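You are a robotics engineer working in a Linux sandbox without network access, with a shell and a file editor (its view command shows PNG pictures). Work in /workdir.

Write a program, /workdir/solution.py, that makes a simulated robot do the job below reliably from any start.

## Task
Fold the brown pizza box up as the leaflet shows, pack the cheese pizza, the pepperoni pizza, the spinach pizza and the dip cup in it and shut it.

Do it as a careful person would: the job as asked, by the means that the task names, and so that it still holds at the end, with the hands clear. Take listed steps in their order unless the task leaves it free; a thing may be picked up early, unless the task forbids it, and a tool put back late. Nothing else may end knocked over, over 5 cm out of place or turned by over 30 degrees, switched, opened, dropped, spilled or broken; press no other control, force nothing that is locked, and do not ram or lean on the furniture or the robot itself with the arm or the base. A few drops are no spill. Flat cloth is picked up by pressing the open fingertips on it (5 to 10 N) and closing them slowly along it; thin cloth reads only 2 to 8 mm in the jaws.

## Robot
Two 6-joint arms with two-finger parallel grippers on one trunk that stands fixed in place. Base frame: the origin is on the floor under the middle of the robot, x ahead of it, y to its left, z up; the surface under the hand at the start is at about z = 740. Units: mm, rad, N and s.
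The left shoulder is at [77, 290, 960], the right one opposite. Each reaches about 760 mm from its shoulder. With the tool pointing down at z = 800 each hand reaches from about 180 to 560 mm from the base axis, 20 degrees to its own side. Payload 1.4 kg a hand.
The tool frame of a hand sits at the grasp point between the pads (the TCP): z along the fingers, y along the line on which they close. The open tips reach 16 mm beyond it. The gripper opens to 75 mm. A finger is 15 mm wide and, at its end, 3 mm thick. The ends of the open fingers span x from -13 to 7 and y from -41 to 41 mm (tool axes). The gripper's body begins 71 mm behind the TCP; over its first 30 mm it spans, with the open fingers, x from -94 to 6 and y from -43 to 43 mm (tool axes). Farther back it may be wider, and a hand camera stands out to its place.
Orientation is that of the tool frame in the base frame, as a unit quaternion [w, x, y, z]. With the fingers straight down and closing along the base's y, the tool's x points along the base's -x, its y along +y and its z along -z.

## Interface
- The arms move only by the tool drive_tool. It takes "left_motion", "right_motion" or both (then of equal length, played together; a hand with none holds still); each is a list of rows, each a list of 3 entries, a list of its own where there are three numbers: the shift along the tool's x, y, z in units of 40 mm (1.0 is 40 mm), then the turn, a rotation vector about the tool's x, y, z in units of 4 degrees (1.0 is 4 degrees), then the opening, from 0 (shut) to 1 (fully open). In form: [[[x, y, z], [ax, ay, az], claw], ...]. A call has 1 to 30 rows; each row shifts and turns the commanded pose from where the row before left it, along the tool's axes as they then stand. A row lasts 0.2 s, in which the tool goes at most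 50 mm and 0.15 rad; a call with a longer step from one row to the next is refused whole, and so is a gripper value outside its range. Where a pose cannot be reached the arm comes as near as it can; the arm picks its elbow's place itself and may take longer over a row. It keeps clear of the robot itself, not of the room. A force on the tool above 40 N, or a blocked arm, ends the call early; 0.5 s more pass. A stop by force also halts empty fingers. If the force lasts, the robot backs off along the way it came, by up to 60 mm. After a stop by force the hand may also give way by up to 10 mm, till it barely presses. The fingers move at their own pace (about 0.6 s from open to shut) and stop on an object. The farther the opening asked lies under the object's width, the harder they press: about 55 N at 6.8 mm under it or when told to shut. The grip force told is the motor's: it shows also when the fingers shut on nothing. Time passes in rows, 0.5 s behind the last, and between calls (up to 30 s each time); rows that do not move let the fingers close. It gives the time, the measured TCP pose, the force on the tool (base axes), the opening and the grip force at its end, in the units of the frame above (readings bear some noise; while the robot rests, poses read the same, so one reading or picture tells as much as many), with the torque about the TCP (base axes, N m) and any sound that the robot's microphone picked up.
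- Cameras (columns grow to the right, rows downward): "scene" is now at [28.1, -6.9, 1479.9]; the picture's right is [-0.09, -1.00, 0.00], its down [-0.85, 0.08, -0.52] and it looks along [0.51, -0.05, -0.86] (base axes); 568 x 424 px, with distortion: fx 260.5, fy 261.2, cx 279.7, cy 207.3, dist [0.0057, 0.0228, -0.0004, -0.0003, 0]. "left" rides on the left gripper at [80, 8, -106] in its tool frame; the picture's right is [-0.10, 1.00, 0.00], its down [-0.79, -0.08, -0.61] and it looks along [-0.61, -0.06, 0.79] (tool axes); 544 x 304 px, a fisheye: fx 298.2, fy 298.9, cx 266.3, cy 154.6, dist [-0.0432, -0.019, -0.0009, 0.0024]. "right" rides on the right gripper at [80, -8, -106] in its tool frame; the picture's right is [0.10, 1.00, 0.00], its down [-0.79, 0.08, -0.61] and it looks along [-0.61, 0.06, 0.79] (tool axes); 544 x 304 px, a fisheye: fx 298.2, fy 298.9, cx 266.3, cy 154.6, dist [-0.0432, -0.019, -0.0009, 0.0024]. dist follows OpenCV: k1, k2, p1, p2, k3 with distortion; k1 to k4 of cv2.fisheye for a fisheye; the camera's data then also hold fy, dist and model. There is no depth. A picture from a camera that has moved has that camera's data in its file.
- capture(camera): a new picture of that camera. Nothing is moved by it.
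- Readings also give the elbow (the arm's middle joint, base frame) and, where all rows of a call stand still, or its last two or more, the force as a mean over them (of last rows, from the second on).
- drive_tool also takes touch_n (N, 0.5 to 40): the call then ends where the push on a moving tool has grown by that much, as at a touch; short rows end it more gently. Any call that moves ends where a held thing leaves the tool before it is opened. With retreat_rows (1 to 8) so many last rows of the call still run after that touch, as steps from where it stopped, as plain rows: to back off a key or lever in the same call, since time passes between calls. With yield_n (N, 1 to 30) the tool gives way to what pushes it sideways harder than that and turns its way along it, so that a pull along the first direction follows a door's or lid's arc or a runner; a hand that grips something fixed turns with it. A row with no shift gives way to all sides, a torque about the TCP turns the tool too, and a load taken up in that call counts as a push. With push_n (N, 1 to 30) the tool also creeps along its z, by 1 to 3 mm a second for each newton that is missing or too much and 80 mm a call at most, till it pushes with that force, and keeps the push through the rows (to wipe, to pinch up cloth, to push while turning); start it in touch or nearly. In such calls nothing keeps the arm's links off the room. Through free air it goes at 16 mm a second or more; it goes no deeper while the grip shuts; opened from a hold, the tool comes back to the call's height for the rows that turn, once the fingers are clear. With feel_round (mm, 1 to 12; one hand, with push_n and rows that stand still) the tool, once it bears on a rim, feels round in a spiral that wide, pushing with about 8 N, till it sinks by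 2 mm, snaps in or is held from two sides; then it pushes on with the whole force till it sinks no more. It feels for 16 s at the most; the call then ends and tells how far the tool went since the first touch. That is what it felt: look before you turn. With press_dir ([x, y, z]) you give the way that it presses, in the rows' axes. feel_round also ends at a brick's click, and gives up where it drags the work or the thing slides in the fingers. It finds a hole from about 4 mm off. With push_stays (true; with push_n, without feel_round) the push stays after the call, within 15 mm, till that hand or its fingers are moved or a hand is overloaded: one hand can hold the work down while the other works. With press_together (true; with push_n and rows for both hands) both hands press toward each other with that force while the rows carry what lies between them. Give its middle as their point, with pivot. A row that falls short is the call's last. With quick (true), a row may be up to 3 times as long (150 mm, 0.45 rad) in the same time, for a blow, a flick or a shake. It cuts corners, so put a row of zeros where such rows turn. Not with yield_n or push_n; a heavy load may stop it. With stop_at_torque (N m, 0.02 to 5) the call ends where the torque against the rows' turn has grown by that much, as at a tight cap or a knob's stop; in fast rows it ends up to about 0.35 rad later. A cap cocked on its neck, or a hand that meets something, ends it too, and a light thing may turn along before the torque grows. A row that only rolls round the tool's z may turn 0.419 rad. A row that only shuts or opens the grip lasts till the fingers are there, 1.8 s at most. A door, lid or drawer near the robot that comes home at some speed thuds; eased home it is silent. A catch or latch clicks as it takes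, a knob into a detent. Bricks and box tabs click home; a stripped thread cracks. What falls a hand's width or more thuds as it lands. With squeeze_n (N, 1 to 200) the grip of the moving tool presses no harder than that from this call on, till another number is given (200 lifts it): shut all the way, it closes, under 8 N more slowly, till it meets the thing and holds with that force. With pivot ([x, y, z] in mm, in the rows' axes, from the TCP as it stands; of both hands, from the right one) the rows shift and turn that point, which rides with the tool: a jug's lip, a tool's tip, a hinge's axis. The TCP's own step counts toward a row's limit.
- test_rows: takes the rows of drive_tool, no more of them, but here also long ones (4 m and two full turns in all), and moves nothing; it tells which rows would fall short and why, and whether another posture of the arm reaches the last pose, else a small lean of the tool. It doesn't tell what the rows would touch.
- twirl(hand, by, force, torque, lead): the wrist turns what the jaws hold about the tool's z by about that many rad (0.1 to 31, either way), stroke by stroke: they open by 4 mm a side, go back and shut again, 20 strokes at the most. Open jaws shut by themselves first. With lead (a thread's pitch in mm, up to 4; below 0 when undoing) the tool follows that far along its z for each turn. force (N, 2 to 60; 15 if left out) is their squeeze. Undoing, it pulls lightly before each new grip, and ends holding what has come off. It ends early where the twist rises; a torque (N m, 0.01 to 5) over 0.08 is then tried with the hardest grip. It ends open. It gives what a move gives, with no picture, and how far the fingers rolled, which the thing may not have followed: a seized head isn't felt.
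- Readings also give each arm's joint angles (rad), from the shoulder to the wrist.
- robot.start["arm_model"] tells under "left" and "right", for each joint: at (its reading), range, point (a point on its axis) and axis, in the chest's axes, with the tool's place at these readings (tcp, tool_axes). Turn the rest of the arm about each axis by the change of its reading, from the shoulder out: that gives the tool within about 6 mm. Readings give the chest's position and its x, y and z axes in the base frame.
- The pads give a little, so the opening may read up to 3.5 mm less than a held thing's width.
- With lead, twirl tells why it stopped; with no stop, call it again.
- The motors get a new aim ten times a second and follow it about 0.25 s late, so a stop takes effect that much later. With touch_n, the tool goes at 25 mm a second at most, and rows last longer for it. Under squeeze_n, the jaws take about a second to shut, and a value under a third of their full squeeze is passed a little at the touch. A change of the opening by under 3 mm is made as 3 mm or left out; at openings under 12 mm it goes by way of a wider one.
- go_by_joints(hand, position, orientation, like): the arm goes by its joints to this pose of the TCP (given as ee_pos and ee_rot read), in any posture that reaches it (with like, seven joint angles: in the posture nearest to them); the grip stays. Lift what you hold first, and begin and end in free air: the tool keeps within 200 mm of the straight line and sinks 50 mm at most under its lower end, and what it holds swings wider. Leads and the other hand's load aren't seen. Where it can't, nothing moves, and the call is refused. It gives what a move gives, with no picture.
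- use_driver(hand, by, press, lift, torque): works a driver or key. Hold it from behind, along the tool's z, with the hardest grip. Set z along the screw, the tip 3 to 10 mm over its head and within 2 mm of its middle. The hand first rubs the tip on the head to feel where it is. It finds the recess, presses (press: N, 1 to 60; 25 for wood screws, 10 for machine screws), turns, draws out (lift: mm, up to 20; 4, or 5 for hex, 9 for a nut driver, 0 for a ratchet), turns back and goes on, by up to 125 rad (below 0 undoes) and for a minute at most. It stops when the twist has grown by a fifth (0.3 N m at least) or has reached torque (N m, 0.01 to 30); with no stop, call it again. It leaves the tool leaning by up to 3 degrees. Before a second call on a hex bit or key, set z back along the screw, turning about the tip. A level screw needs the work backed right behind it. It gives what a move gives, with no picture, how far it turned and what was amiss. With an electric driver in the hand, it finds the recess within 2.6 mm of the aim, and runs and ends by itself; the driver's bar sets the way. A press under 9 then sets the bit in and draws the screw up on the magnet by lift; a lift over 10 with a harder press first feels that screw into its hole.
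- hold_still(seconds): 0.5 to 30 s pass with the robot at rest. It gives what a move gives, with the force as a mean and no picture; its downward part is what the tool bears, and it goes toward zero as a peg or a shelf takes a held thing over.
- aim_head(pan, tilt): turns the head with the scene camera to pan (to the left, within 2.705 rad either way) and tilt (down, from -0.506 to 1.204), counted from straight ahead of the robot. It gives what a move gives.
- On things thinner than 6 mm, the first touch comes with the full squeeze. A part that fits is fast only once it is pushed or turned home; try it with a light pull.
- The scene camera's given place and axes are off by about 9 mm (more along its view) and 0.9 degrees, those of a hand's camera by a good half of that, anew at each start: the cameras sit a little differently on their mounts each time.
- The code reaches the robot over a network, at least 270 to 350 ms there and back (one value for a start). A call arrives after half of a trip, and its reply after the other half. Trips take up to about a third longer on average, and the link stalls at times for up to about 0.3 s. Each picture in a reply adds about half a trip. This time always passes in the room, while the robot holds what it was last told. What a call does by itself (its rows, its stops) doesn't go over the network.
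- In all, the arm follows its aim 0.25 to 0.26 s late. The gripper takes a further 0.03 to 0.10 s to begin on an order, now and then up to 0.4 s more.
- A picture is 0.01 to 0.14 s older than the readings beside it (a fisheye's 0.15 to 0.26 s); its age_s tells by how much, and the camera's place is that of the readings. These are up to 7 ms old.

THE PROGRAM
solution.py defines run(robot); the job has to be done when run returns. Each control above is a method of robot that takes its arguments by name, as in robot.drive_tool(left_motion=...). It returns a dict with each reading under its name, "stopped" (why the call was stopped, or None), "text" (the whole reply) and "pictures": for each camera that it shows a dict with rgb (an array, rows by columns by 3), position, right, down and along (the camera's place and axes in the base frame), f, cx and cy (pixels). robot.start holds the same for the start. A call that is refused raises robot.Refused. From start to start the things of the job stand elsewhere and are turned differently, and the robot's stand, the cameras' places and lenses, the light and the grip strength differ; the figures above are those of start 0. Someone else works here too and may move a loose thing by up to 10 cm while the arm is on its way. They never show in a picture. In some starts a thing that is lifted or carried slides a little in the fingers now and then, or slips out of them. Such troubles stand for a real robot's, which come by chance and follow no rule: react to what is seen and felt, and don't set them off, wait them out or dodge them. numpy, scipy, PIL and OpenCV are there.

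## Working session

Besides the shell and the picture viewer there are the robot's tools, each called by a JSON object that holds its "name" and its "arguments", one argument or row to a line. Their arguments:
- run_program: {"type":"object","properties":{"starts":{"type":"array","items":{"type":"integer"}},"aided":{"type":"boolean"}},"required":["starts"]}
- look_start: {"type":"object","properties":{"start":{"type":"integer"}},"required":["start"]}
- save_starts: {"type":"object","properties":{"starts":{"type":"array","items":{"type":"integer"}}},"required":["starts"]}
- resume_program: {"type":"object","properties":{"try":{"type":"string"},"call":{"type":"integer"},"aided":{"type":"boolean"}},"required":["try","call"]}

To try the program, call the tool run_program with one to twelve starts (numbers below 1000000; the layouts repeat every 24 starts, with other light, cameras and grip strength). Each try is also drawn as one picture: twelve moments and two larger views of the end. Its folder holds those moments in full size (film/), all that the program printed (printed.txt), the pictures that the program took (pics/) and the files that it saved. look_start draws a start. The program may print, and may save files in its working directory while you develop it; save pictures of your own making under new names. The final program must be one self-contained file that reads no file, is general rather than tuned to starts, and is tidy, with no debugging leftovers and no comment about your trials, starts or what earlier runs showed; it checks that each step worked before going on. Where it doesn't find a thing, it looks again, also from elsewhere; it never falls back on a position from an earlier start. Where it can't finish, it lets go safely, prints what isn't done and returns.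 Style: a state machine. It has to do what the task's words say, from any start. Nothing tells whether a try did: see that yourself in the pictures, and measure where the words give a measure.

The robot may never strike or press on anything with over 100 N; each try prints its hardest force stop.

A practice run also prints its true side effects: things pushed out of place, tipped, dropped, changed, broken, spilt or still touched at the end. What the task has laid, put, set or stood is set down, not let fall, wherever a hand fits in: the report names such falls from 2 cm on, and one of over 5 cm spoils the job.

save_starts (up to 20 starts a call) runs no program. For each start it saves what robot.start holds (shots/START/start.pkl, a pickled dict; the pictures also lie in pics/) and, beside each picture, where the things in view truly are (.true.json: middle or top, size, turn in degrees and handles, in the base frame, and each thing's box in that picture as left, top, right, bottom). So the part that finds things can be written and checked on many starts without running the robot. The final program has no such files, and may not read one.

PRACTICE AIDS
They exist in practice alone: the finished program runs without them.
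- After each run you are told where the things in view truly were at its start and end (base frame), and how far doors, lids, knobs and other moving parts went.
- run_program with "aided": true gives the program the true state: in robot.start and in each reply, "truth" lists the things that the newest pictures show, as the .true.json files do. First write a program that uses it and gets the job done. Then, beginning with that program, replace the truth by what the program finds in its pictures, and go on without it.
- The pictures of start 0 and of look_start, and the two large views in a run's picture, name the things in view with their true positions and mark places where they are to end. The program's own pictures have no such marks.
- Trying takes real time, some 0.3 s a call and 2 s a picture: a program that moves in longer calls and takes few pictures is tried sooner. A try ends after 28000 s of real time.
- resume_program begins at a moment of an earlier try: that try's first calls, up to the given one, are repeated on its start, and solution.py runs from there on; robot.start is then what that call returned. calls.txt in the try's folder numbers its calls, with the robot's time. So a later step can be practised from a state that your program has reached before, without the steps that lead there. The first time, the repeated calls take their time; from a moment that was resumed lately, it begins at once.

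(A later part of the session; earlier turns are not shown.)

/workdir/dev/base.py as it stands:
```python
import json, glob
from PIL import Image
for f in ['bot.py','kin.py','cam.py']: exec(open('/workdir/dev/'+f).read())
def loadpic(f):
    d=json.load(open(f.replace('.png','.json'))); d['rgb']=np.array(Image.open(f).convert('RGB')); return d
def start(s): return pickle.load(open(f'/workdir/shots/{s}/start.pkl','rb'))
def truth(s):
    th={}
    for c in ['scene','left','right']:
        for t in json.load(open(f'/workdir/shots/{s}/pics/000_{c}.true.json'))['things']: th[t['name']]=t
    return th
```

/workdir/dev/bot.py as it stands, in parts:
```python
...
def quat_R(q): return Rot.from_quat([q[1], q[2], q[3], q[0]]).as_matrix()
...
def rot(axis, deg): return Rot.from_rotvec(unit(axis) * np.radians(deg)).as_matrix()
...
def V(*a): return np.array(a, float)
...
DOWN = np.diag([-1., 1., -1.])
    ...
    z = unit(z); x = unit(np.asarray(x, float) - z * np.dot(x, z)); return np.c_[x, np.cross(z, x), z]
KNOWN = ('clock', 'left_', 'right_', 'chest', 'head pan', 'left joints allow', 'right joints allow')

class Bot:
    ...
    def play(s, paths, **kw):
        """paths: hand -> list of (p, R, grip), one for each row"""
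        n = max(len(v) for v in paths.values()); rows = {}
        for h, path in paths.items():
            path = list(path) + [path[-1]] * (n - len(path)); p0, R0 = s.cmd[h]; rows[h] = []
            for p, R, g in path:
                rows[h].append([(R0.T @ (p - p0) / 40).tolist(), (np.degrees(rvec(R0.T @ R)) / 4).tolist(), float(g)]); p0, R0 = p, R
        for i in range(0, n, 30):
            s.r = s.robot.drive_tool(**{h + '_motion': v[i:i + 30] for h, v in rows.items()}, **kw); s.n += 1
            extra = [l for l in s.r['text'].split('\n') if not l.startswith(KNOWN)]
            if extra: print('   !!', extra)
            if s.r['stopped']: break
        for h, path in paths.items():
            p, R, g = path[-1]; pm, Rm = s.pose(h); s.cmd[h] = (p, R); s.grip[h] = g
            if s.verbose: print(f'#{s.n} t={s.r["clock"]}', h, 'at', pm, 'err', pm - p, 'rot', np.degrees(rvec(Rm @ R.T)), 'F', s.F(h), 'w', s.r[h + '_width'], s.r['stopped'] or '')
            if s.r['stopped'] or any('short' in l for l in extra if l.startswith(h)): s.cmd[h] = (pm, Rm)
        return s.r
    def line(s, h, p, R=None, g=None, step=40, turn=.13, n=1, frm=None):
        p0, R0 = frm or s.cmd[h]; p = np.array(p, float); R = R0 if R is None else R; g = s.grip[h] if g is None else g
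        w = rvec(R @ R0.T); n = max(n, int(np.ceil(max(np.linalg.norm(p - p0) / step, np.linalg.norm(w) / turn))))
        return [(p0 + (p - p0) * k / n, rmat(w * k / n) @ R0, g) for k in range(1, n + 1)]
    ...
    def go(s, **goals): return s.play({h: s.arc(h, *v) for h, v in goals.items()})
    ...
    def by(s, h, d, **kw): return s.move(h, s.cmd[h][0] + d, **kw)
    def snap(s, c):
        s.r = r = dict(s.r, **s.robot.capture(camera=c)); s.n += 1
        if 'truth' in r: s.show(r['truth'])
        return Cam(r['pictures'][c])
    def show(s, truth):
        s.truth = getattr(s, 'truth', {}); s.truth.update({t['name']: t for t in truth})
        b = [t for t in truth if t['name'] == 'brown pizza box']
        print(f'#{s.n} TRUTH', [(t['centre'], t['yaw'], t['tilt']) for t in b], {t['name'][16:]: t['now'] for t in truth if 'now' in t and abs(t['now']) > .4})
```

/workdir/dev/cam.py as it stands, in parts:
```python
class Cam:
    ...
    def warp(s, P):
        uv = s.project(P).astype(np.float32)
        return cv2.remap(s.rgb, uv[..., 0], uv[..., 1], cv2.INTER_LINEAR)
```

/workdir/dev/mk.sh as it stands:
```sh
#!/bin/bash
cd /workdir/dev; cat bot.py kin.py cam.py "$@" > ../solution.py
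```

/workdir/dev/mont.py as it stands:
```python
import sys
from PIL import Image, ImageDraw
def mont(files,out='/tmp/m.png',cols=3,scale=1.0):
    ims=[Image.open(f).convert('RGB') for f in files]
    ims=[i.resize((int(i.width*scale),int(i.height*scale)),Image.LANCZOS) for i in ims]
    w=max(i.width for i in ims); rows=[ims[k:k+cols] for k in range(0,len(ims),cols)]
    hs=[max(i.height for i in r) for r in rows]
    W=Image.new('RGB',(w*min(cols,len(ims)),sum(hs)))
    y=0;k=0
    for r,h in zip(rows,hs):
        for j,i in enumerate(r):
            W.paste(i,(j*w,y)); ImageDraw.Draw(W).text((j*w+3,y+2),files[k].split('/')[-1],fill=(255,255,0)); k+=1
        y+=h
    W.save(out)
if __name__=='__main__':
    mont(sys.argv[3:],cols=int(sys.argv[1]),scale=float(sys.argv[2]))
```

View /tmp/m.png

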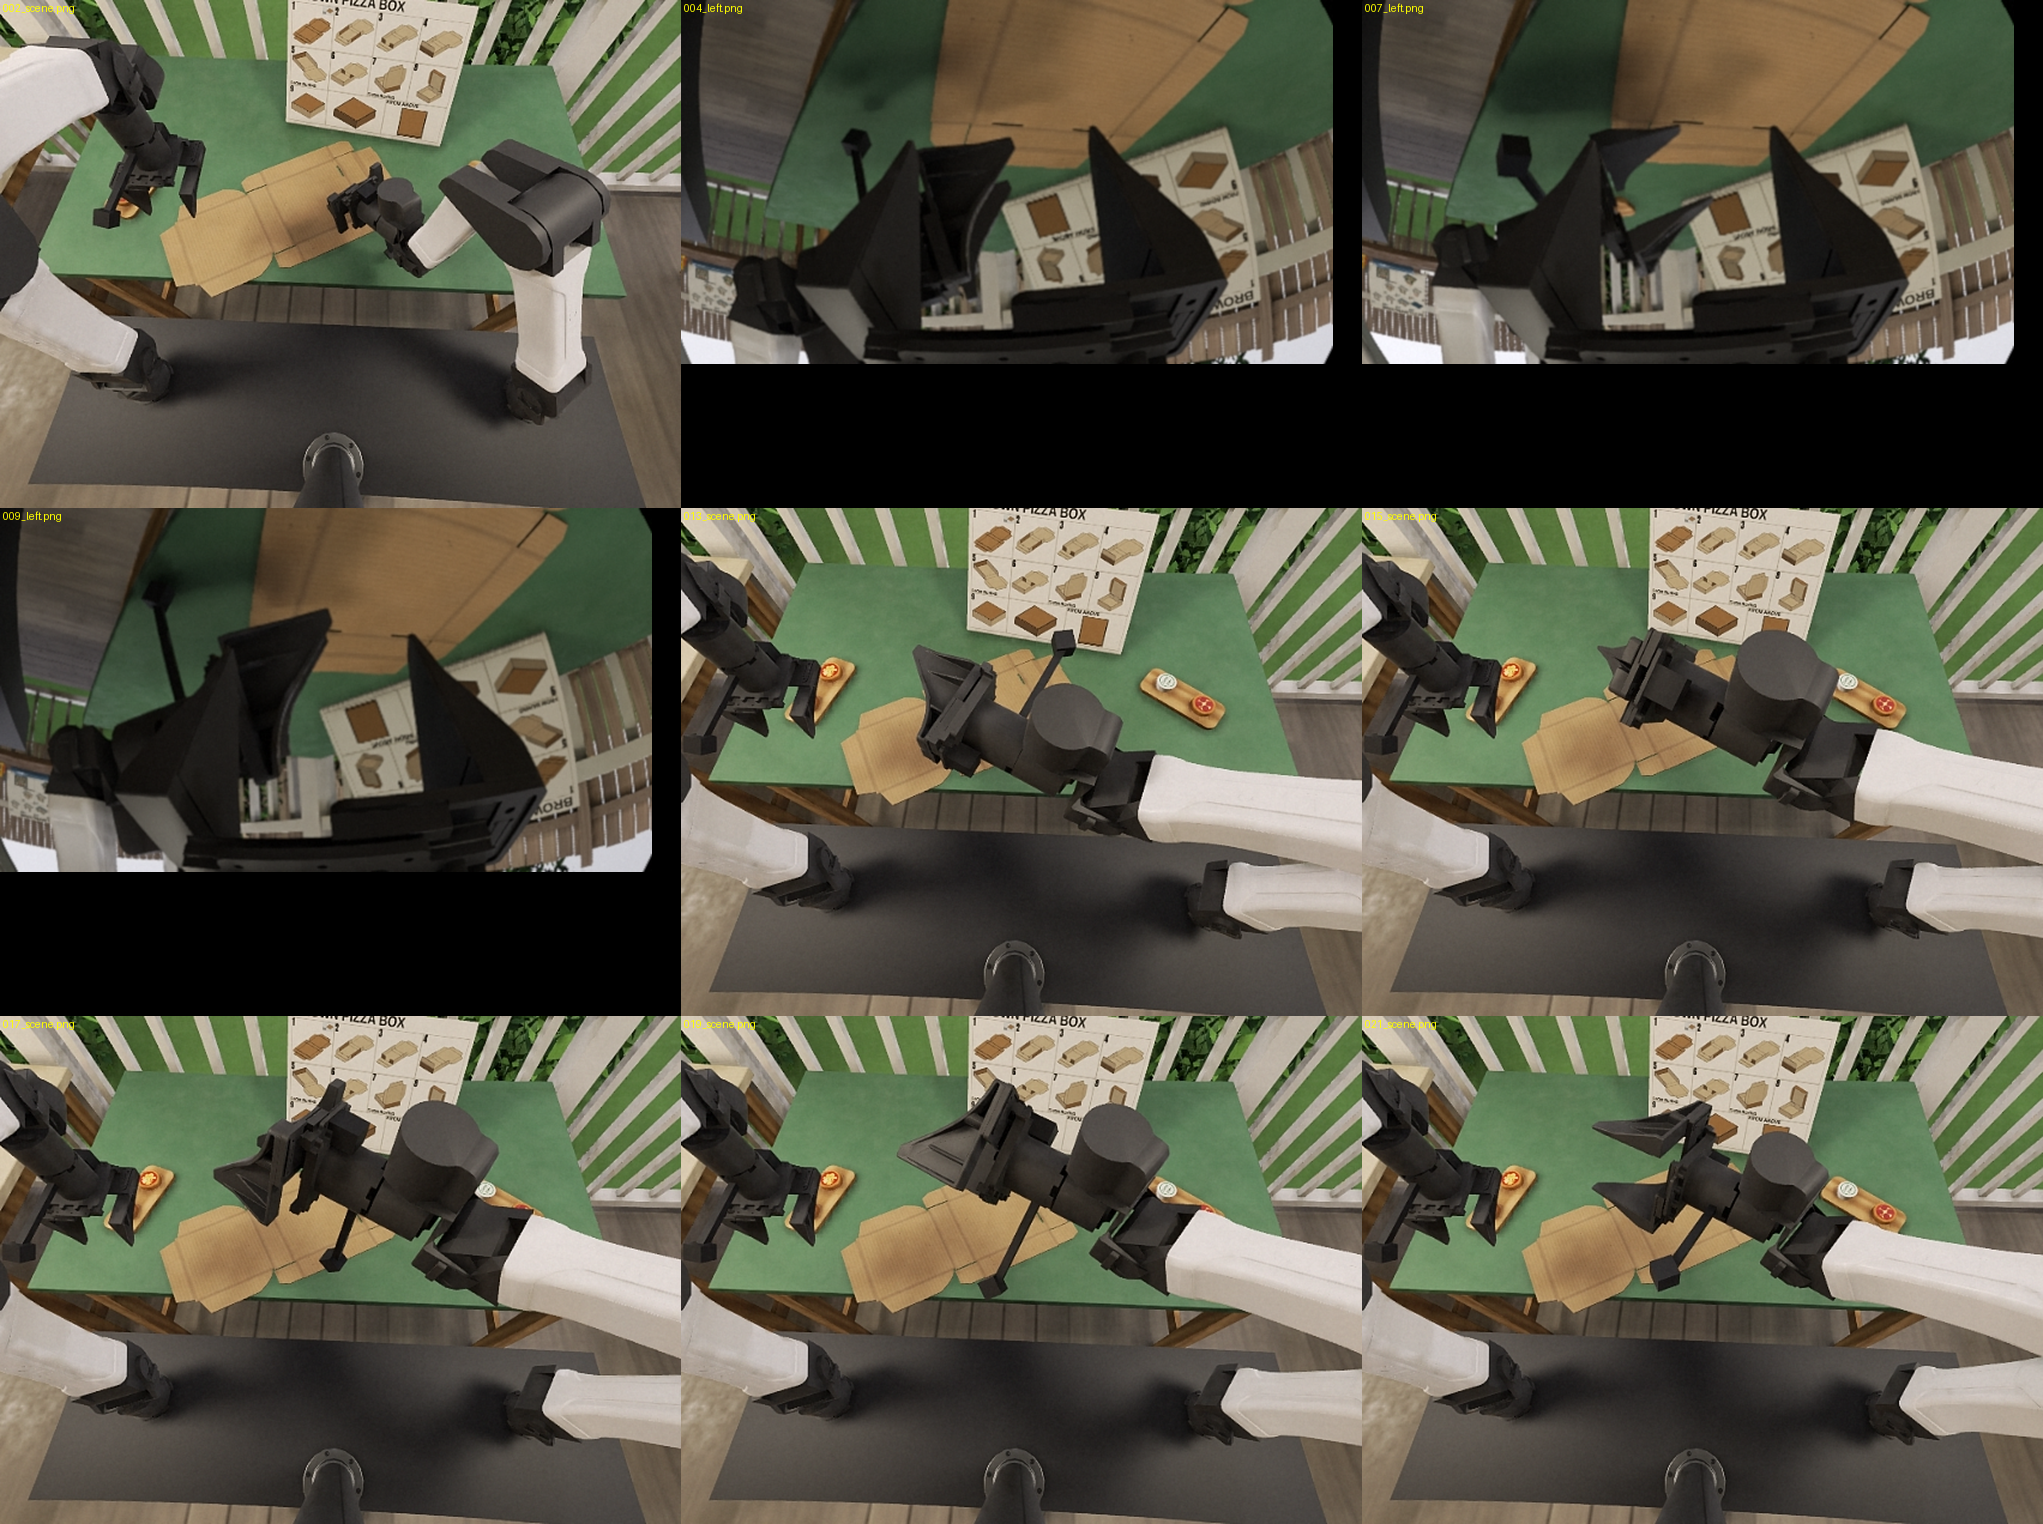

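```bash
cd /workdir/dev; python3 - <<'E'
exec(open('/workdir/dev/base.py').read())
st=start(4); pic=st['pictures']['right']; c=Cam(pic)
p=np.array(st['right_ee_pos']); R=quat_R(st['right_ee_rot'])
c.p=R.T@(c.p-p); c.R=R.T@c.R; print(c.p); print(np.round(c.R,3).tolist())
ims=[]
for f in ['009','011']:
    c.rgb=loadpic(f'/workdir/runs/003_start4/pics/{f}_right.png')['rgb']
    zs=np.arange(40,-100,-.2); ys=np.arange(-80,80,.2)
    P=np.stack(np.broadcast_arrays(6.,ys[None,:],zs[:,None]),-1)
    im=c.warp(P); im=(255*(im/255.)**.5).astype(np.uint8)
    for z in range(-100,41,10): cv2.line(im,(0,int((40-z)*5)),(800,int((40-z)*5)),(255,255,0) if z else (255,0,0),1)
    for y in range(-80,81,10): cv2.line(im,(int((y+80)*5),0),(int((y+80)*5),700),(255,255,0) if y else (255,0,0),1)
    ims.append(im)
top=np.hstack(ims)
a=np.array(Image.open('/workdir/runs/005_start12/pics/013_scene.png').crop((180,90,340,230)).resize((800,700),Image.LANCZOS))[...,:3]
b=np.array(Image.open('/workdir/runs/005_start12/pics/019_scene.png').crop((170,40,330,180)).resize((800,700),Image.LANCZOS))[...,:3]
Image.fromarray(np.vstack([top,(255*(np.hstack([a,b])/255.)**.6).astype(np.uint8)])).save('/tmp/a.png')
E
```

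```text
[  81.1   -7.6 -106.3]
[[0.097, -0.787, -0.61], [0.995, 0.076, 0.061], [-0.001, -0.613, 0.79]]
```

View /tmp/a.png

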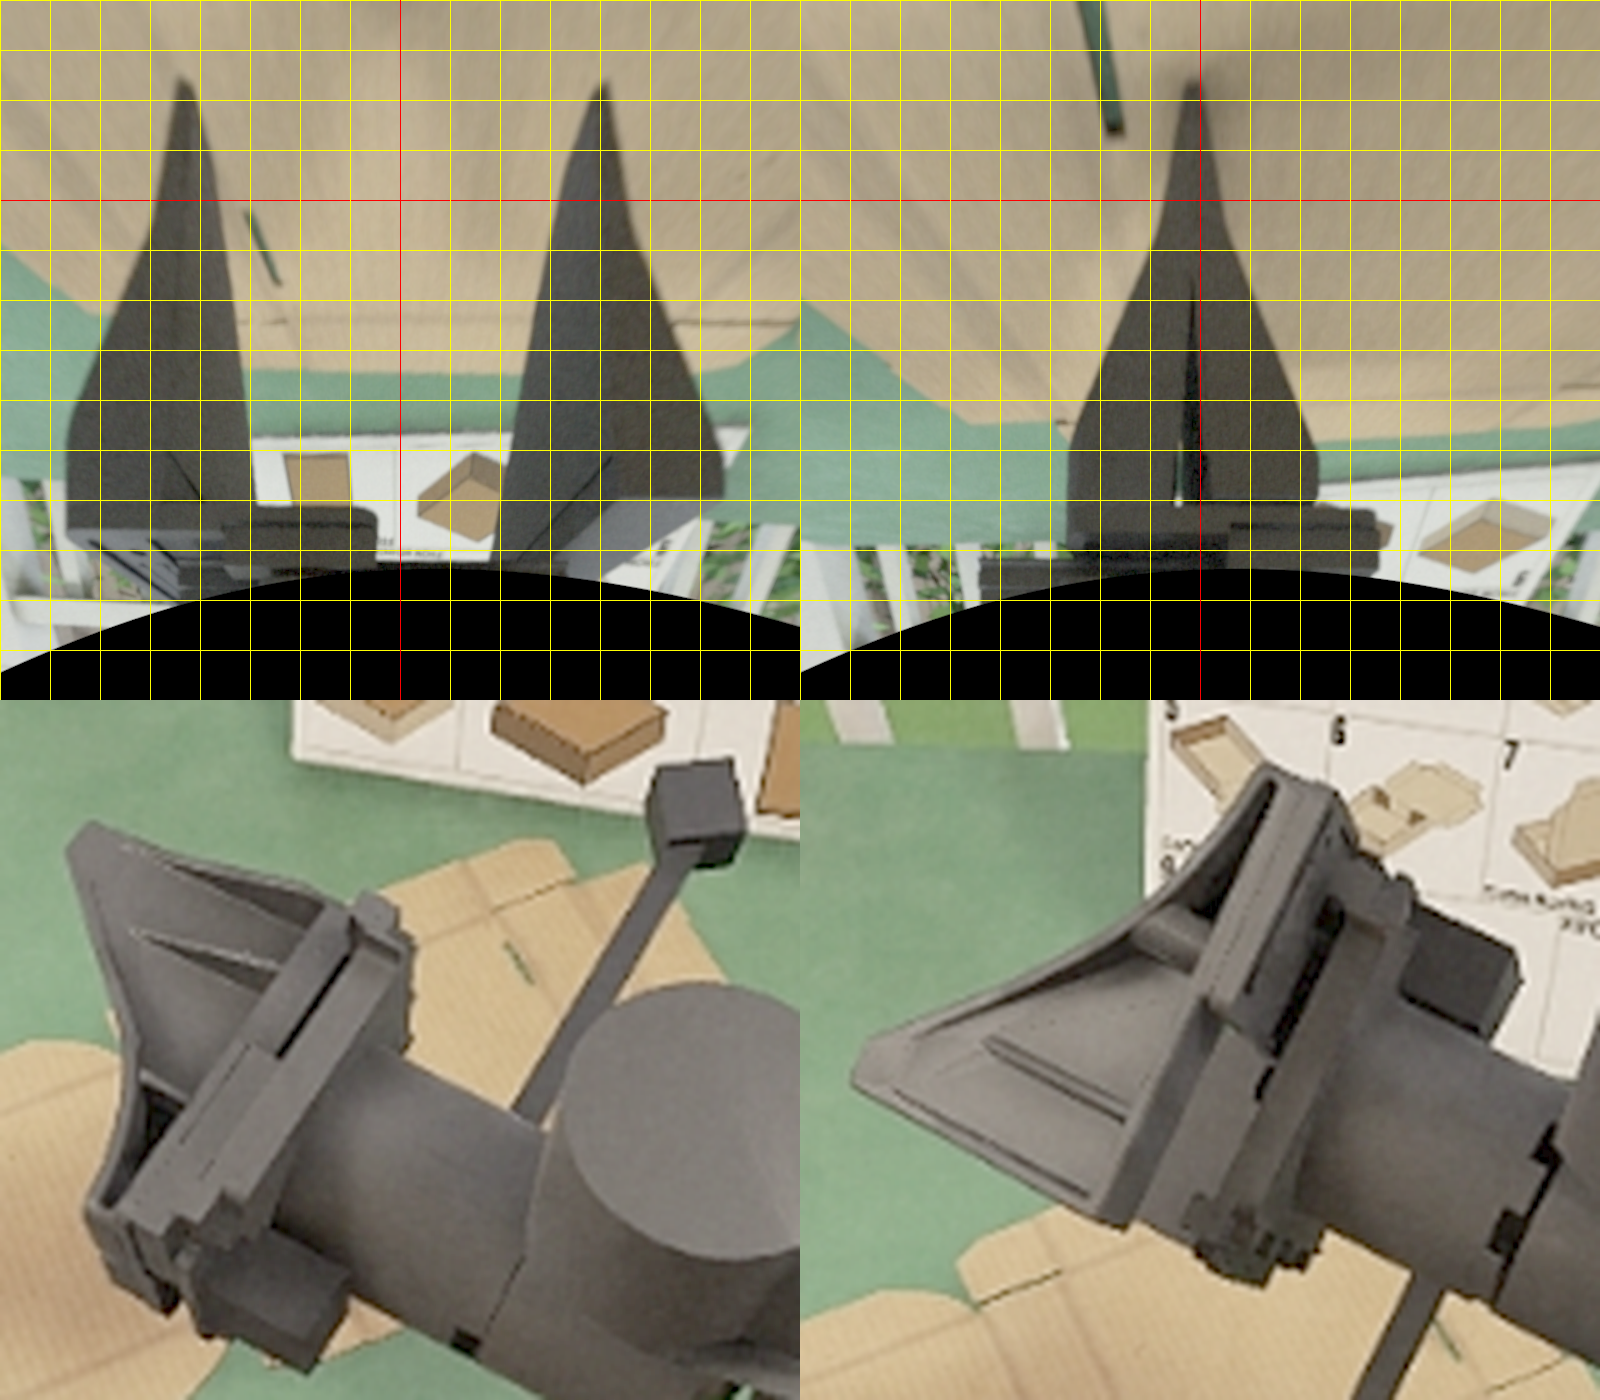

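```bash
cd /workdir/dev; sed -i "s/'right joints allow')/'right joints allow', 'stops so far')/" bot.py
cat > e3.py <<'E'
def run(robot):
    b = Bot(robot); b.show(robot.start['truth'])
    t = b.truth['brown pizza box']; c = V(*t['centre'][:2], 740); B = rot(Z, t['yaw'])
    W = lambda x, y, z: c + B @ V(x, y, z)
    # left holds
    Rl = rot(Z, -45) @ rot(Y, -25) @ DOWN
    tipl = W(0, 70, 3)
    Rr = B @ rot(Z, 90) @ rot(X, 0) @ DOWN      # closing line along box x
    Rr = rot(B @ Y, -20) @ Rr
    tipr = W(-152, -40, 0)
    b.go(left=(tipl + 60 * Z - 16 * Rl[:, 2], Rl, 0.), right=(tipr + 60 * Z - 16 * Rr[:, 2], Rr, 0.))
    b.snap('right')
    b.by('left', -45 * Z)
    for k in range(5): b.by('left', -5 * Z)
    b.by('right', -45 * Z)
    for k in range(4): b.by('right', -5 * Z)
    b.snap('right')
    for k in range(4): b.by('right', 5 * B @ X)
    b.snap('right'); b.snap('left')
    for k in range(3):
        b.by('right', 6 * Z + 1 * B @ X); b.snap('left')
    b.snap('right'); b.snap('scene')
E
./mk.sh e3.py
```

```text
(no output)
```

{"name": "run_program", "arguments": {
  "starts": [2],
  "aided": true
}}

```text
start 2: the program ran to its end; ended at 30 s after 28 calls; force stops 1, the hardest at 47 N; side effects: pizza box is still touched; picture: runs/006_start2/film.png
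truly, at the start (base frame, mm): brown pizza box middle [403.0, -132.0, 741.0], turned 5.0 degrees; cheese pizza middle [681.0, 343.0, 760.0], turned 105.0 degrees; brown pizza box inside top [403.0, -131.0, 743.0], turned 5.0 degrees; pepperoni pizza middle [583.0, -446.0, 760.0], turned 89.0 degrees; spinach pizza middle [584.0, 317.0, 760.0], turned -175.0 degrees; dip cup middle [507.0, -380.0, 762.0], turned 49.0 degrees; brown pizza box left side middle [288.0, -142.0, 741.0], turned to 0.0 degrees (shut 90.0, open 0.0); brown pizza box front wall middle [414.0, -253.0, 741.0], turned to -0.0 degrees (shut 90.0, open 0.0); brown pizza box left front ear middle [299.0, -264.0, 741.0], turned to -0.0 degrees (shut 90.0, open 0.0); brown pizza box wall top middle [416.0, -280.0, 741.0], turned to -0.0 degrees (shut 90.0, open 0.0); brown pizza box inner wall middle [419.0, -307.0, 741.0], turned to 0.0 degrees (shut 90.0, open 0.0); brown pizza box back wall middle [393.0, -12.0, 741.0], turned to -0.0 degrees (shut 90.0, open 0.0); brown pizza box left back ear middle [278.0, -23.0, 741.0], turned to 0.0 degrees (shut 90.0, open 0.0); brown pizza box right side middle [519.0, -122.0, 741.0], turned to 0.0 degrees (shut 90.0, open 0.0); brown pizza box right front ear middle [529.0, -244.0, 741.0], turned to -0.0 degrees (shut 90.0, open 0.0); brown pizza box right back ear middle [508.0, -2.0, 741.0], turned to 0.0 degrees (shut 90.0, open 0.0)
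truly, at the end (base frame, mm): brown pizza box middle [404.0, -133.0, 741.0], turned 5.0 degrees; cheese pizza middle [681.0, 343.0, 760.0], turned 105.0 degrees; brown pizza box inside top [404.0, -131.0, 743.0], turned 5.0 degrees; pepperoni pizza middle [583.0, -446.0, 760.0], turned 89.0 degrees; dip cup middle [507.0, -380.0, 762.0], turned 49.0 degrees; brown pizza box back wall middle [394.0, -13.0, 742.0], turned to 0.0 degrees (shut 90.0, open 0.0); brown pizza box left side middle [289.0, -143.0, 742.0], turned to 0.0 degrees (shut 90.0, open 0.0); brown pizza box left front ear middle [300.0, -265.0, 742.0], turned to -0.0 degrees (shut 90.0, open 0.0); brown pizza box left back ear middle [279.0, -23.0, 742.0], turned to 0.0 degrees (shut 90.0, open 0.0); brown pizza box right back ear middle [509.0, -3.0, 742.0], turned to 0.0 degrees (shut 90.0, open 0.0); brown pizza box right side middle [519.0, -123.0, 742.0], turned to 0.0 degrees (shut 90.0, open 0.0); brown pizza box lid middle [383.0, 102.0, 742.0], turned to -0.0 degrees (shut 90.0, open 0.0); brown pizza box front wall middle [415.0, -253.0, 742.0], turned to -0.0 degrees (shut 90.0, open 0.0); brown pizza box wall top middle [417.0, -281.0, 741.0], turned to -0.0 degrees (shut 90.0, open 0.0); brown pizza box left lid wing middle [278.0, 96.0, 742.0], turned to -0.0 degrees (shut 90.0, open 0.0); brown pizza box right lid wing middle [489.0, 115.0, 742.0], turned to -0.0 degrees (shut 90.0, open 0.0)
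truly, parts that move: brown pizza box left side turns from 90 (shut) to 0 (open) degrees: 0 at the start, 0 to 0 on the way, 0 at the end; brown pizza box front wall turns from 90 (shut) to 0 (open) degrees: -0 at the start, -0 to -0 on the way, -0 at the end; brown pizza box left front ear turns from 90 (shut) to 0 (open) degrees: -0 at the start, -0 to -0 on the way, -0 at the end; brown pizza box wall top turns from 90 (shut) to 0 (open) degrees: -0 at the start, -0 to -0 on the way, -0 at the end; brown pizza box inner wall turns from 90 (shut) to 0 (open) degrees: 0 at the start, 0 to 0 on the way, 0 at the end; brown pizza box back wall turns from 90 (shut) to 0 (open) degrees: -0 at the start, -0 to -0 on the way, 0 at the end; brown pizza box left back ear turns from 90 (shut) to 0 (open) degrees: 0 at the start, 0 to 0 on the way, 0 at the end; brown pizza box right side turns from 90 (shut) to 0 (open) degrees: 0 at the start, 0 to 0 on the way, 0 at the end
-0.8] F [0.  0.2 3.1] w 0.0 
#5 t=8.3 left at [391.1 -56.8 766. ] err [-1.   0.7  3.5] rot [ 0.3  0.3 -0.8] F [0.8 0.5 2.3] w 0.0 
#6 t=9.6 left at [390.8 -56.6 762. ] err [-1.3  0.9  4.5] rot [ 0.3  0.3 -0.8] F [-0.9  1.9  8.1] w 0.0 
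#7 t=10.6 left at [390.5 -56.3 760.9] err [-1.6  1.2  8.4] rot [ 0.3  0.4 -0.8] F [-2.3  1.8 15.8] w 0.0 
#8 t=11.7 left at [389.8 -56.5 759.5] err [-2.3  1.  12. ] rot [ 0.4  0.4 -0.6] F [-5.   5.6 24.5] w 0.0 
#9 t=13.0 right at [ 245.1 -187.7  772.4] err [-4.5 -2.1  2.4] rot [-0.6  1.7 -1.7] F [1.1 0.3 1. ] w 0.0 
#10 t=14.1 right at [ 248.1 -183.9  767.3] err [-1.5  1.7  2.3] rot [ 0.4  1.  -1.6] F [0.2 0.7 1.7] w 0.0 
#11 t=15.2 right at [ 248.4 -183.7  762.6] err [-1.2  1.9  2.6] rot [ 0.4  0.9 -1.6] F [-0.2 -0.1  2.8] w 0.0 
#12 t=16.3 right at [ 248.1 -185.2  757.4] err [-1.5  0.4  2.4] rot [ 0.3  0.9 -1.8] F [0.1 0.7 3. ] w 0.0 
#13 t=17.4 right at [ 248.4 -185.6  754.2] err [-1.2 -0.   4.2] rot [-0.1  0.4 -1.6] F [-11.5   1.4  27.9] w 0.0 
#14 TRUTH [([404.0, -133.0, 741.0], 5.0, 0)] {}
#15 t=19.0 right at [ 248.6 -187.   753.5] err [-6.  -1.9  3.5] rot [-0.4  1.6 -1.9] F [-17.6   5.1  32.9] w 0.0 
   !! ['stopped in row 1 (right hand): the force on the tool passed its limit at 47 N (the readings are from after the stop); the commanded pose is now the measured one']
#16 t=20.3 right at [ 249.6 -185.5  754.9] err [-10.   -0.8   4.9] rot [-0.5  1.9 -1.5] F [-7.   2.6 22. ] w 0.0 stopped in row 1 (right hand): the force on the tool passed its limit at 47 N (the readings are from after the stop); the commanded pose is now the measured one
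#17 t=21.4 right at [ 250.1 -186.   754.6] err [-4.5 -0.9 -0.3] rot [-0.2  0.7 -0.4] F [-12.9   4.3  31.5] w 0.4 
#18 t=22.4 right at [ 250.  -187.3  753.2] err [-9.6 -2.7 -1.7] rot [-0.3  2.2 -1. ] F [-15.6   5.4  32.4] w 0.4 
#19 TRUTH [([404.0, -133.0, 741.0], 5.0, 0)] {}
#20 TRUTH [([404.0, -133.0, 741.0], 5.0, 0)] {}
#21 t=24.6 right at [ 255.  -187.2  756.8] err [-5.6 -2.7 -4.1] rot [ 0.2  1.4 -0.9] F [ 0.2  1.4 -1.3] w 0.0 
#22 TRUTH [([404.0, -133.0, 741.0], 5.0, 0)] {}
#23 t=26.2 right at [ 259.9 -185.   763. ] err [-1.7 -0.5 -3.9] rot [ 0.6  0.5 -0.7] F [-0.7  0.4 -2.1] w 0.0 
#24 TRUTH [([404.0, -133.0, 741.0], 5.0, 0)] {}
#25 t=27.9 right at [ 261.3 -185.2  768.4] err [-1.3 -0.8 -4.5] rot [ 0.6  0.3 -0.8] F [ 0.4  0.5 -3.1] w 0.0 
#26 TRUTH [([404.0, -133.0, 741.0], 5.0, 0)] {}
#27 TRUTH [([404.0, -133.0, 741.0], 5.0, 0)] {}
#28 TRUTH [([404.0, -133.0, 741.0], 5.0, 0)] {}
```

```bash
cd /workdir/dev; cat > last.sh <<'E'
#!/bin/bash
# montage of the pictures of the last run: cols scale [from] [to]
d=$(ls -d /workdir/runs/*/ | tail -1); cd $d/pics; echo $d
python3 /workdir/dev/mont.py ${1:-3} ${2:-1} $(ls *.png | grep -v ^000 | tail -n +${3:-1} | head -n ${4:-99})
E
chmod +x last.sh; ./last.sh 3 1
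```

```text
/workdir/runs/006_start2/
```

View /tmp/m.png

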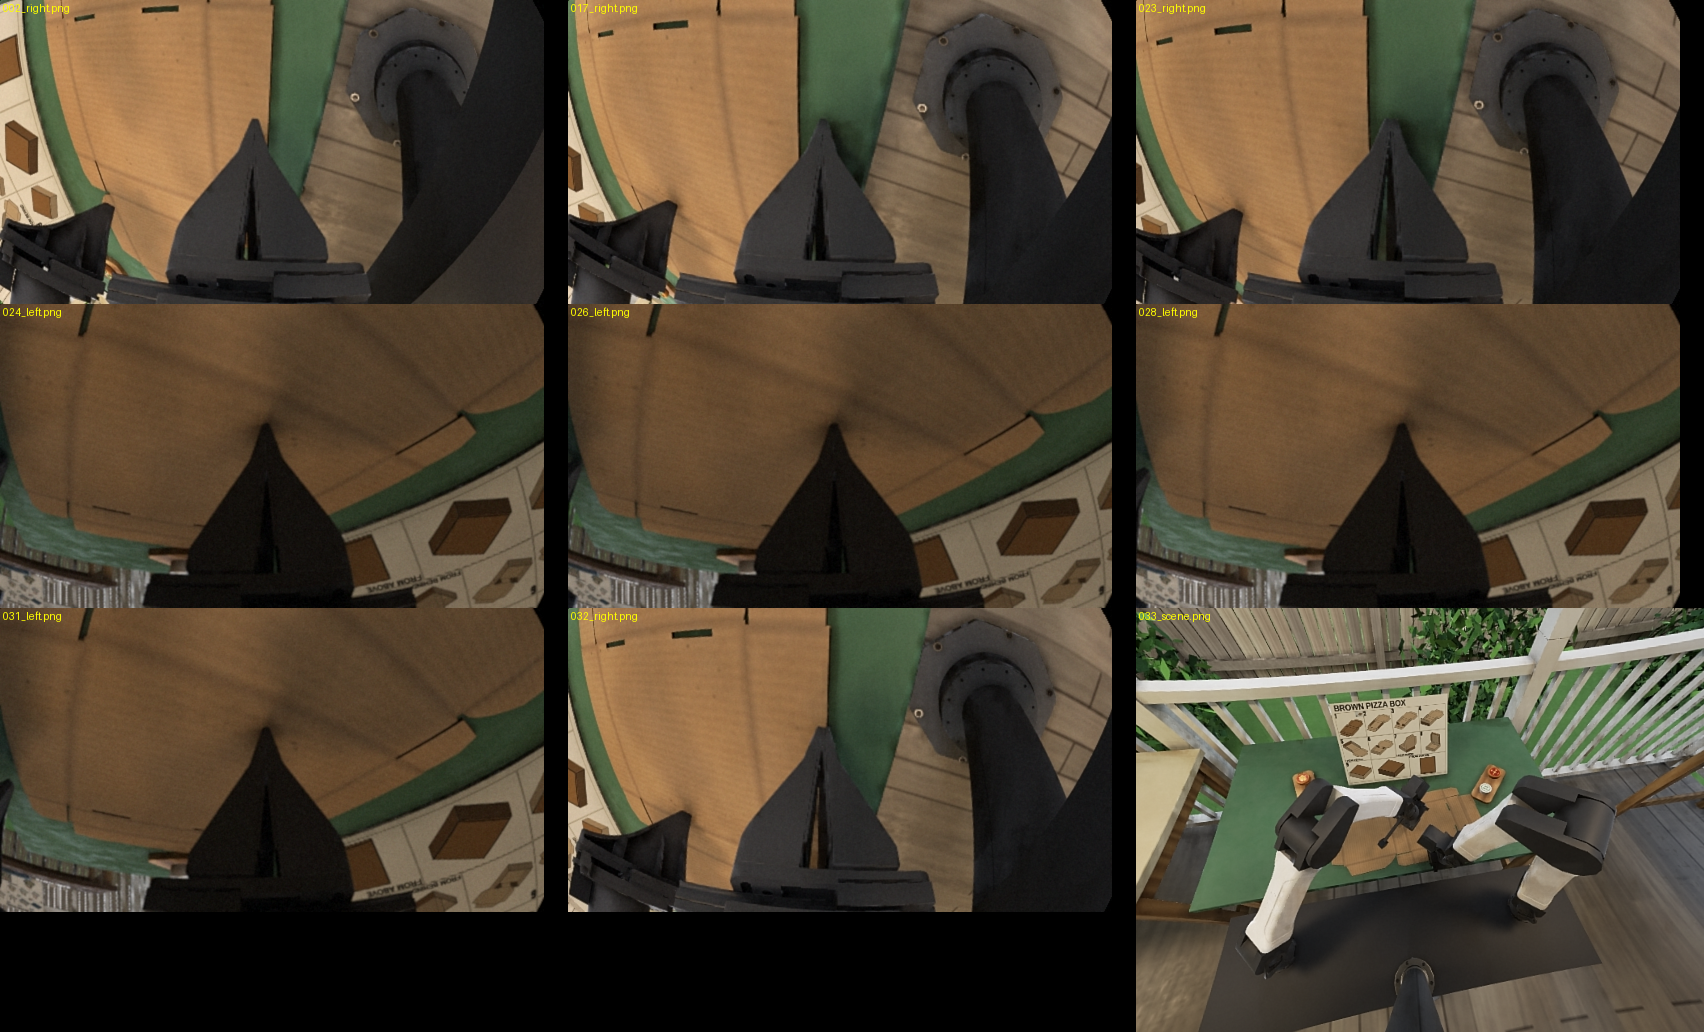

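```bash
cd /workdir/dev; python3 - <<'E'
s=open('bot.py').read()
s=s.replace("""            if s.r['stopped'] or any('short' in l for l in extra if l.startswith(h)): s.cmd[h] = (pm, Rm)
""","""            if s.r['stopped'] or any('short' in l for l in extra if l.startswith(h)): s.cmd[h] = (pm, Rm)
            elif 'push_n' in kw: s.cmd[h] = (pm, R)
""")
s=s.replace("""    def snap(s, c):""","""    def press(s, h, f, d=None, n=4, down=-Z, **kw):
        R = s.cmd[h][1]; d = np.zeros(3) if d is None else d
        return s.play({h: s.line(h, s.cmd[h][0] + d, n=n)}, push_n=f, press_dir=(R.T @ down).tolist(), **kw)
    def snap(s, c):""")
open('bot.py','w').write(s)
E
cat > e3.py <<'E'
def run(robot):
    b = Bot(robot); b.show(robot.start['truth'])
    t = b.truth['brown pizza box']; c = V(*t['centre'][:2], 740); B = rot(Z, t['yaw'])
    W = lambda x, y, z: c + B @ V(x, y, z)
    Rl = rot(Z, -45) @ rot(Y, -25) @ DOWN
    tipl = W(0, 70, 3)
    Rr = B @ rot(Z, 90) @ rot(X, 0) @ DOWN      # closing line along box x
    Rr = rot(B @ Y, -20) @ Rr
    tipr = W(-152, -40, 0)
    b.go(left=(tipl + 40 * Z - 16 * Rl[:, 2], Rl, 0.), right=(tipr + 40 * Z - 16 * Rr[:, 2], Rr, 0.))
    b.by('left', -30 * Z)
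    b.press('left', 12, n=10, push_stays=True)
    b.by('right', -30 * Z)
    b.press('right', 2, n=10)
    b.by('right', 0 * Z)
    b.press('right', 2, 10 * B @ X, n=5)
    b.snap('right')
    b.press('right', 2, 6 * B @ X, n=5)
    b.snap('right')
    b.press('right', 2, 6 * B @ X, n=5)
    b.snap('right')
    for k in range(3):
        b.by('right', 6 * Z + 1 * B @ X); b.snap('right')
    b.snap('scene')
E
./mk.sh e3.py
```

```text
(no output)
```

{"name": "run_program", "arguments": {
  "starts": [2],
  "aided": true
}}

```text
start 2: the program ran to its end; ended at 25 s after 19 calls; force stops 0; side effects: pizza box lid is still touched; picture: runs/007_start2/film.png
truly, at the start (base frame, mm): brown pizza box middle [403.0, -132.0, 741.0], turned 5.0 degrees; cheese pizza middle [681.0, 343.0, 760.0], turned 105.0 degrees; brown pizza box inside top [403.0, -131.0, 743.0], turned 5.0 degrees; pepperoni pizza middle [583.0, -446.0, 760.0], turned 89.0 degrees; spinach pizza middle [584.0, 317.0, 760.0], turned -175.0 degrees; dip cup middle [507.0, -380.0, 762.0], turned 49.0 degrees; brown pizza box left side middle [288.0, -142.0, 741.0], turned to 0.0 degrees (shut 90.0, open 0.0); brown pizza box front wall middle [414.0, -253.0, 741.0], turned to -0.0 degrees (shut 90.0, open 0.0); brown pizza box left front ear middle [299.0, -264.0, 741.0], turned to -0.0 degrees (shut 90.0, open 0.0); brown pizza box wall top middle [416.0, -280.0, 741.0], turned to -0.0 degrees (shut 90.0, open 0.0); brown pizza box inner wall middle [419.0, -307.0, 741.0], turned to 0.0 degrees (shut 90.0, open 0.0); brown pizza box back wall middle [393.0, -12.0, 741.0], turned to -0.0 degrees (shut 90.0, open 0.0); brown pizza box left back ear middle [278.0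, -23.0, 741.0], turned to 0.0 degrees (shut 90.0, open 0.0); brown pizza box right side middle [519.0, -122.0, 741.0], turned to 0.0 degrees (shut 90.0, open 0.0); brown pizza box right front ear middle [529.0, -244.0, 741.0], turned to -0.0 degrees (shut 90.0, open 0.0); brown pizza box right back ear middle [508.0, -2.0, 741.0], turned to 0.0 degrees (shut 90.0, open 0.0)
truly, at the end (base frame, mm): brown pizza box middle [404.0, -132.0, 742.0], turned 5.0 degrees; cheese pizza middle [681.0, 343.0, 760.0], turned 105.0 degrees; brown pizza box inside top [403.0, -131.0, 743.0], turned 5.0 degrees; pepperoni pizza middle [583.0, -446.0, 760.0], turned 89.0 degrees; dip cup middle [507.0, -380.0, 762.0], turned 49.0 degrees; brown pizza box right lid wing middle [488.0, 116.0, 742.0], turned to 0.1 degrees (shut 90.0, open 0.0); brown pizza box left side middle [288.0, -143.0, 742.0], turned to -0.0 degrees (shut 90.0, open 0.0); brown pizza box lid middle [383.0, 103.0, 741.0], turned to 0.0 degrees (shut 90.0, open 0.0); brown pizza box left front ear middle [299.0, -264.0, 742.0], turned to 0.0 degrees (shut 90.0, open 0.0); brown pizza box right back ear middle [508.0, -2.0, 742.0], turned to 0.0 degrees (shut 90.0, open 0.0); brown pizza box back wall middle [393.0, -12.0, 742.0], turned to -0.0 degrees (shut 90.0, open 0.0); brown pizza box lid flap middle [373.0, 214.0, 741.0], turned to 0.0 degrees (shut 90.0, open 0.0); brown pizza box front wall middle [414.0, -253.0, 742.0], turned to 0.0 degrees (shut 90.0, open 0.0); brown pizza box left back ear middle [278.0, -23.0, 742.0], turned to 0.0 degrees (shut 90.0, open 0.0); brown pizza box wall top middle [417.0, -280.0, 742.0], turned to -0.0 degrees (shut 90.0, open 0.0); brown pizza box left lid wing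 middle [277.0, 97.0, 742.0], turned to 0.0 degrees (shut 90.0, open 0.0)
truly, parts that move: brown pizza box left side turns from 90 (shut) to 0 (open) degrees: 0 at the start, 0 to 0 on the way, -0 at the end; brown pizza box front wall turns from 90 (shut) to 0 (open) degrees: -0 at the start, -0 to -0 on the way, 0 at the end; brown pizza box left front ear turns from 90 (shut) to 0 (open) degrees: -0 at the start, -0 to -0 on the way, 0 at the end; brown pizza box wall top turns from 90 (shut) to 0 (open) degrees: -0 at the start, -0 to -0 on the way, -0 at the end; brown pizza box inner wall turns from 90 (shut) to 0 (open) degrees: 0 at the start, 0 to 0 on the way, 0 at the end; brown pizza box back wall turns from 90 (shut) to 0 (open) degrees: -0 at the start, -0 to -0 on the way, -0 at the end; brown pizza box left back ear turns from 90 (shut) to 0 (open) degrees: 0 at the start, 0 to 0 on the way, 0 at the end; brown pizza box right side turns from 90 (shut) to 0 (open) degrees: 0 at the start, 0 to 0 on the way, 0 at the end
#0 TRUTH [([403.0, -132.0, 741.0], 5.0, 0)] {}
   !! ["right hand out of reach, approached as far as the arm can: row 13 (row 13: the arm would meet the robot's body; short by 3.0 mm and 0.035 rad)"]
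#1 t=3.4 left at [461.6  82.3 831.4] err [ 69.5 139.8  33.9] rot [ 6.1  3.8 10.3] F [ 0.3 -0.1  3. ] w 0.0 
#1 t=3.4 right at [ 246.  -185.7  794.3] err [-3.6 -0.1 -0.7] rot [ 0.1  1.9 -2.8] F [ 1.7  1.4 -2. ] w 0.0 
#2 t=4.5 left at [457.4  83.9 802.8] err [ 65.3 141.4  35.3] rot [ 6.1  4.  10.5] F [-1.  -0.3  2.2] w 0.0 
#3 t=7.3 left at [457.1  86.6 758.7] err [ 65.  144.1  -8.8] rot [ 5.7  3.5 10.8] F [-3.4 -0.3 16.9] w 0.0 
#4 t=8.4 right at [ 245.9 -188.2  765.8] err [-0.1 -2.5  1.5] rot [-0.8 -0.   0.7] F [-1.2  1.1  1.4] w 0.0 
#5 t=11.3 right at [ 249.8 -183.5  757.6] err [ 3.8  2.2 -6.7] rot [ 0.4 -1.   0.7] F [-0.5 -1.2  3.2] w 0.0 
#6 t=12.4 right at [ 250.  -183.3  757.6] err [0.2 0.2 0. ] rot [ 0.4 -1.   0.7] F [-0.6 -0.4  2.6] w 0.0 
#7 t=14.3 right at [ 255.3 -184.8  754.7] err [-4.5 -2.2 -2.9] rot [-0.  -0.2  0.3] F [-10.9   0.9  19. ] w 0.0 
#8 TRUTH [([403.0, -132.0, 742.0], 5.0, 0)] {}
#9 t=16.7 right at [ 265.3 -182.2  758.4] err [4.  2.1 3.7] rot [ 0.4 -1.   0.7] F [-2.3 -1.6  2.6] w 0.0 
#10 TRUTH [([403.0, -132.0, 742.0], 5.0, 0)] {}
#11 t=19.2 right at [ 271.7 -181.3  759.5] err [0.4 0.4 1.1] rot [ 0.2 -1.2  0.6] F [-1.   0.2 -3.3] w 0.0 
#12 TRUTH [([404.0, -132.0, 742.0], 5.0, 0)] {}
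#13 t=20.8 right at [ 274.1 -179.6  765.7] err [1.4 1.6 0.2] rot [ 0.8 -1.6  0.6] F [-0.8  0.4 -4.3] w 0.0 
#14 TRUTH [([404.0, -132.0, 742.0], 5.0, 0)] {}
#15 t=22.5 right at [ 275.  -179.5  772.6] err [1.3 1.6 1.1] rot [ 0.8 -1.6  0.6] F [ 0.2  0.8 -2.8] w 0.0 
#16 TRUTH [([404.0, -132.0, 742.0], 5.0, 0)] {}
#17 t=24.1 right at [ 275.6 -179.4  778. ] err [0.9 1.6 0.5] rot [ 0.7 -1.7  0.6] F [-1.1  0.5 -3.8] w 0.0 
#18 TRUTH [([404.0, -132.0, 742.0], 5.0, 0)] {}
#19 TRUTH [([404.0, -132.0, 742.0], 5.0, 0)] {}
```

```bash
cd /workdir/dev; ./last.sh 3 1
```

```text
/workdir/runs/007_start2/
```

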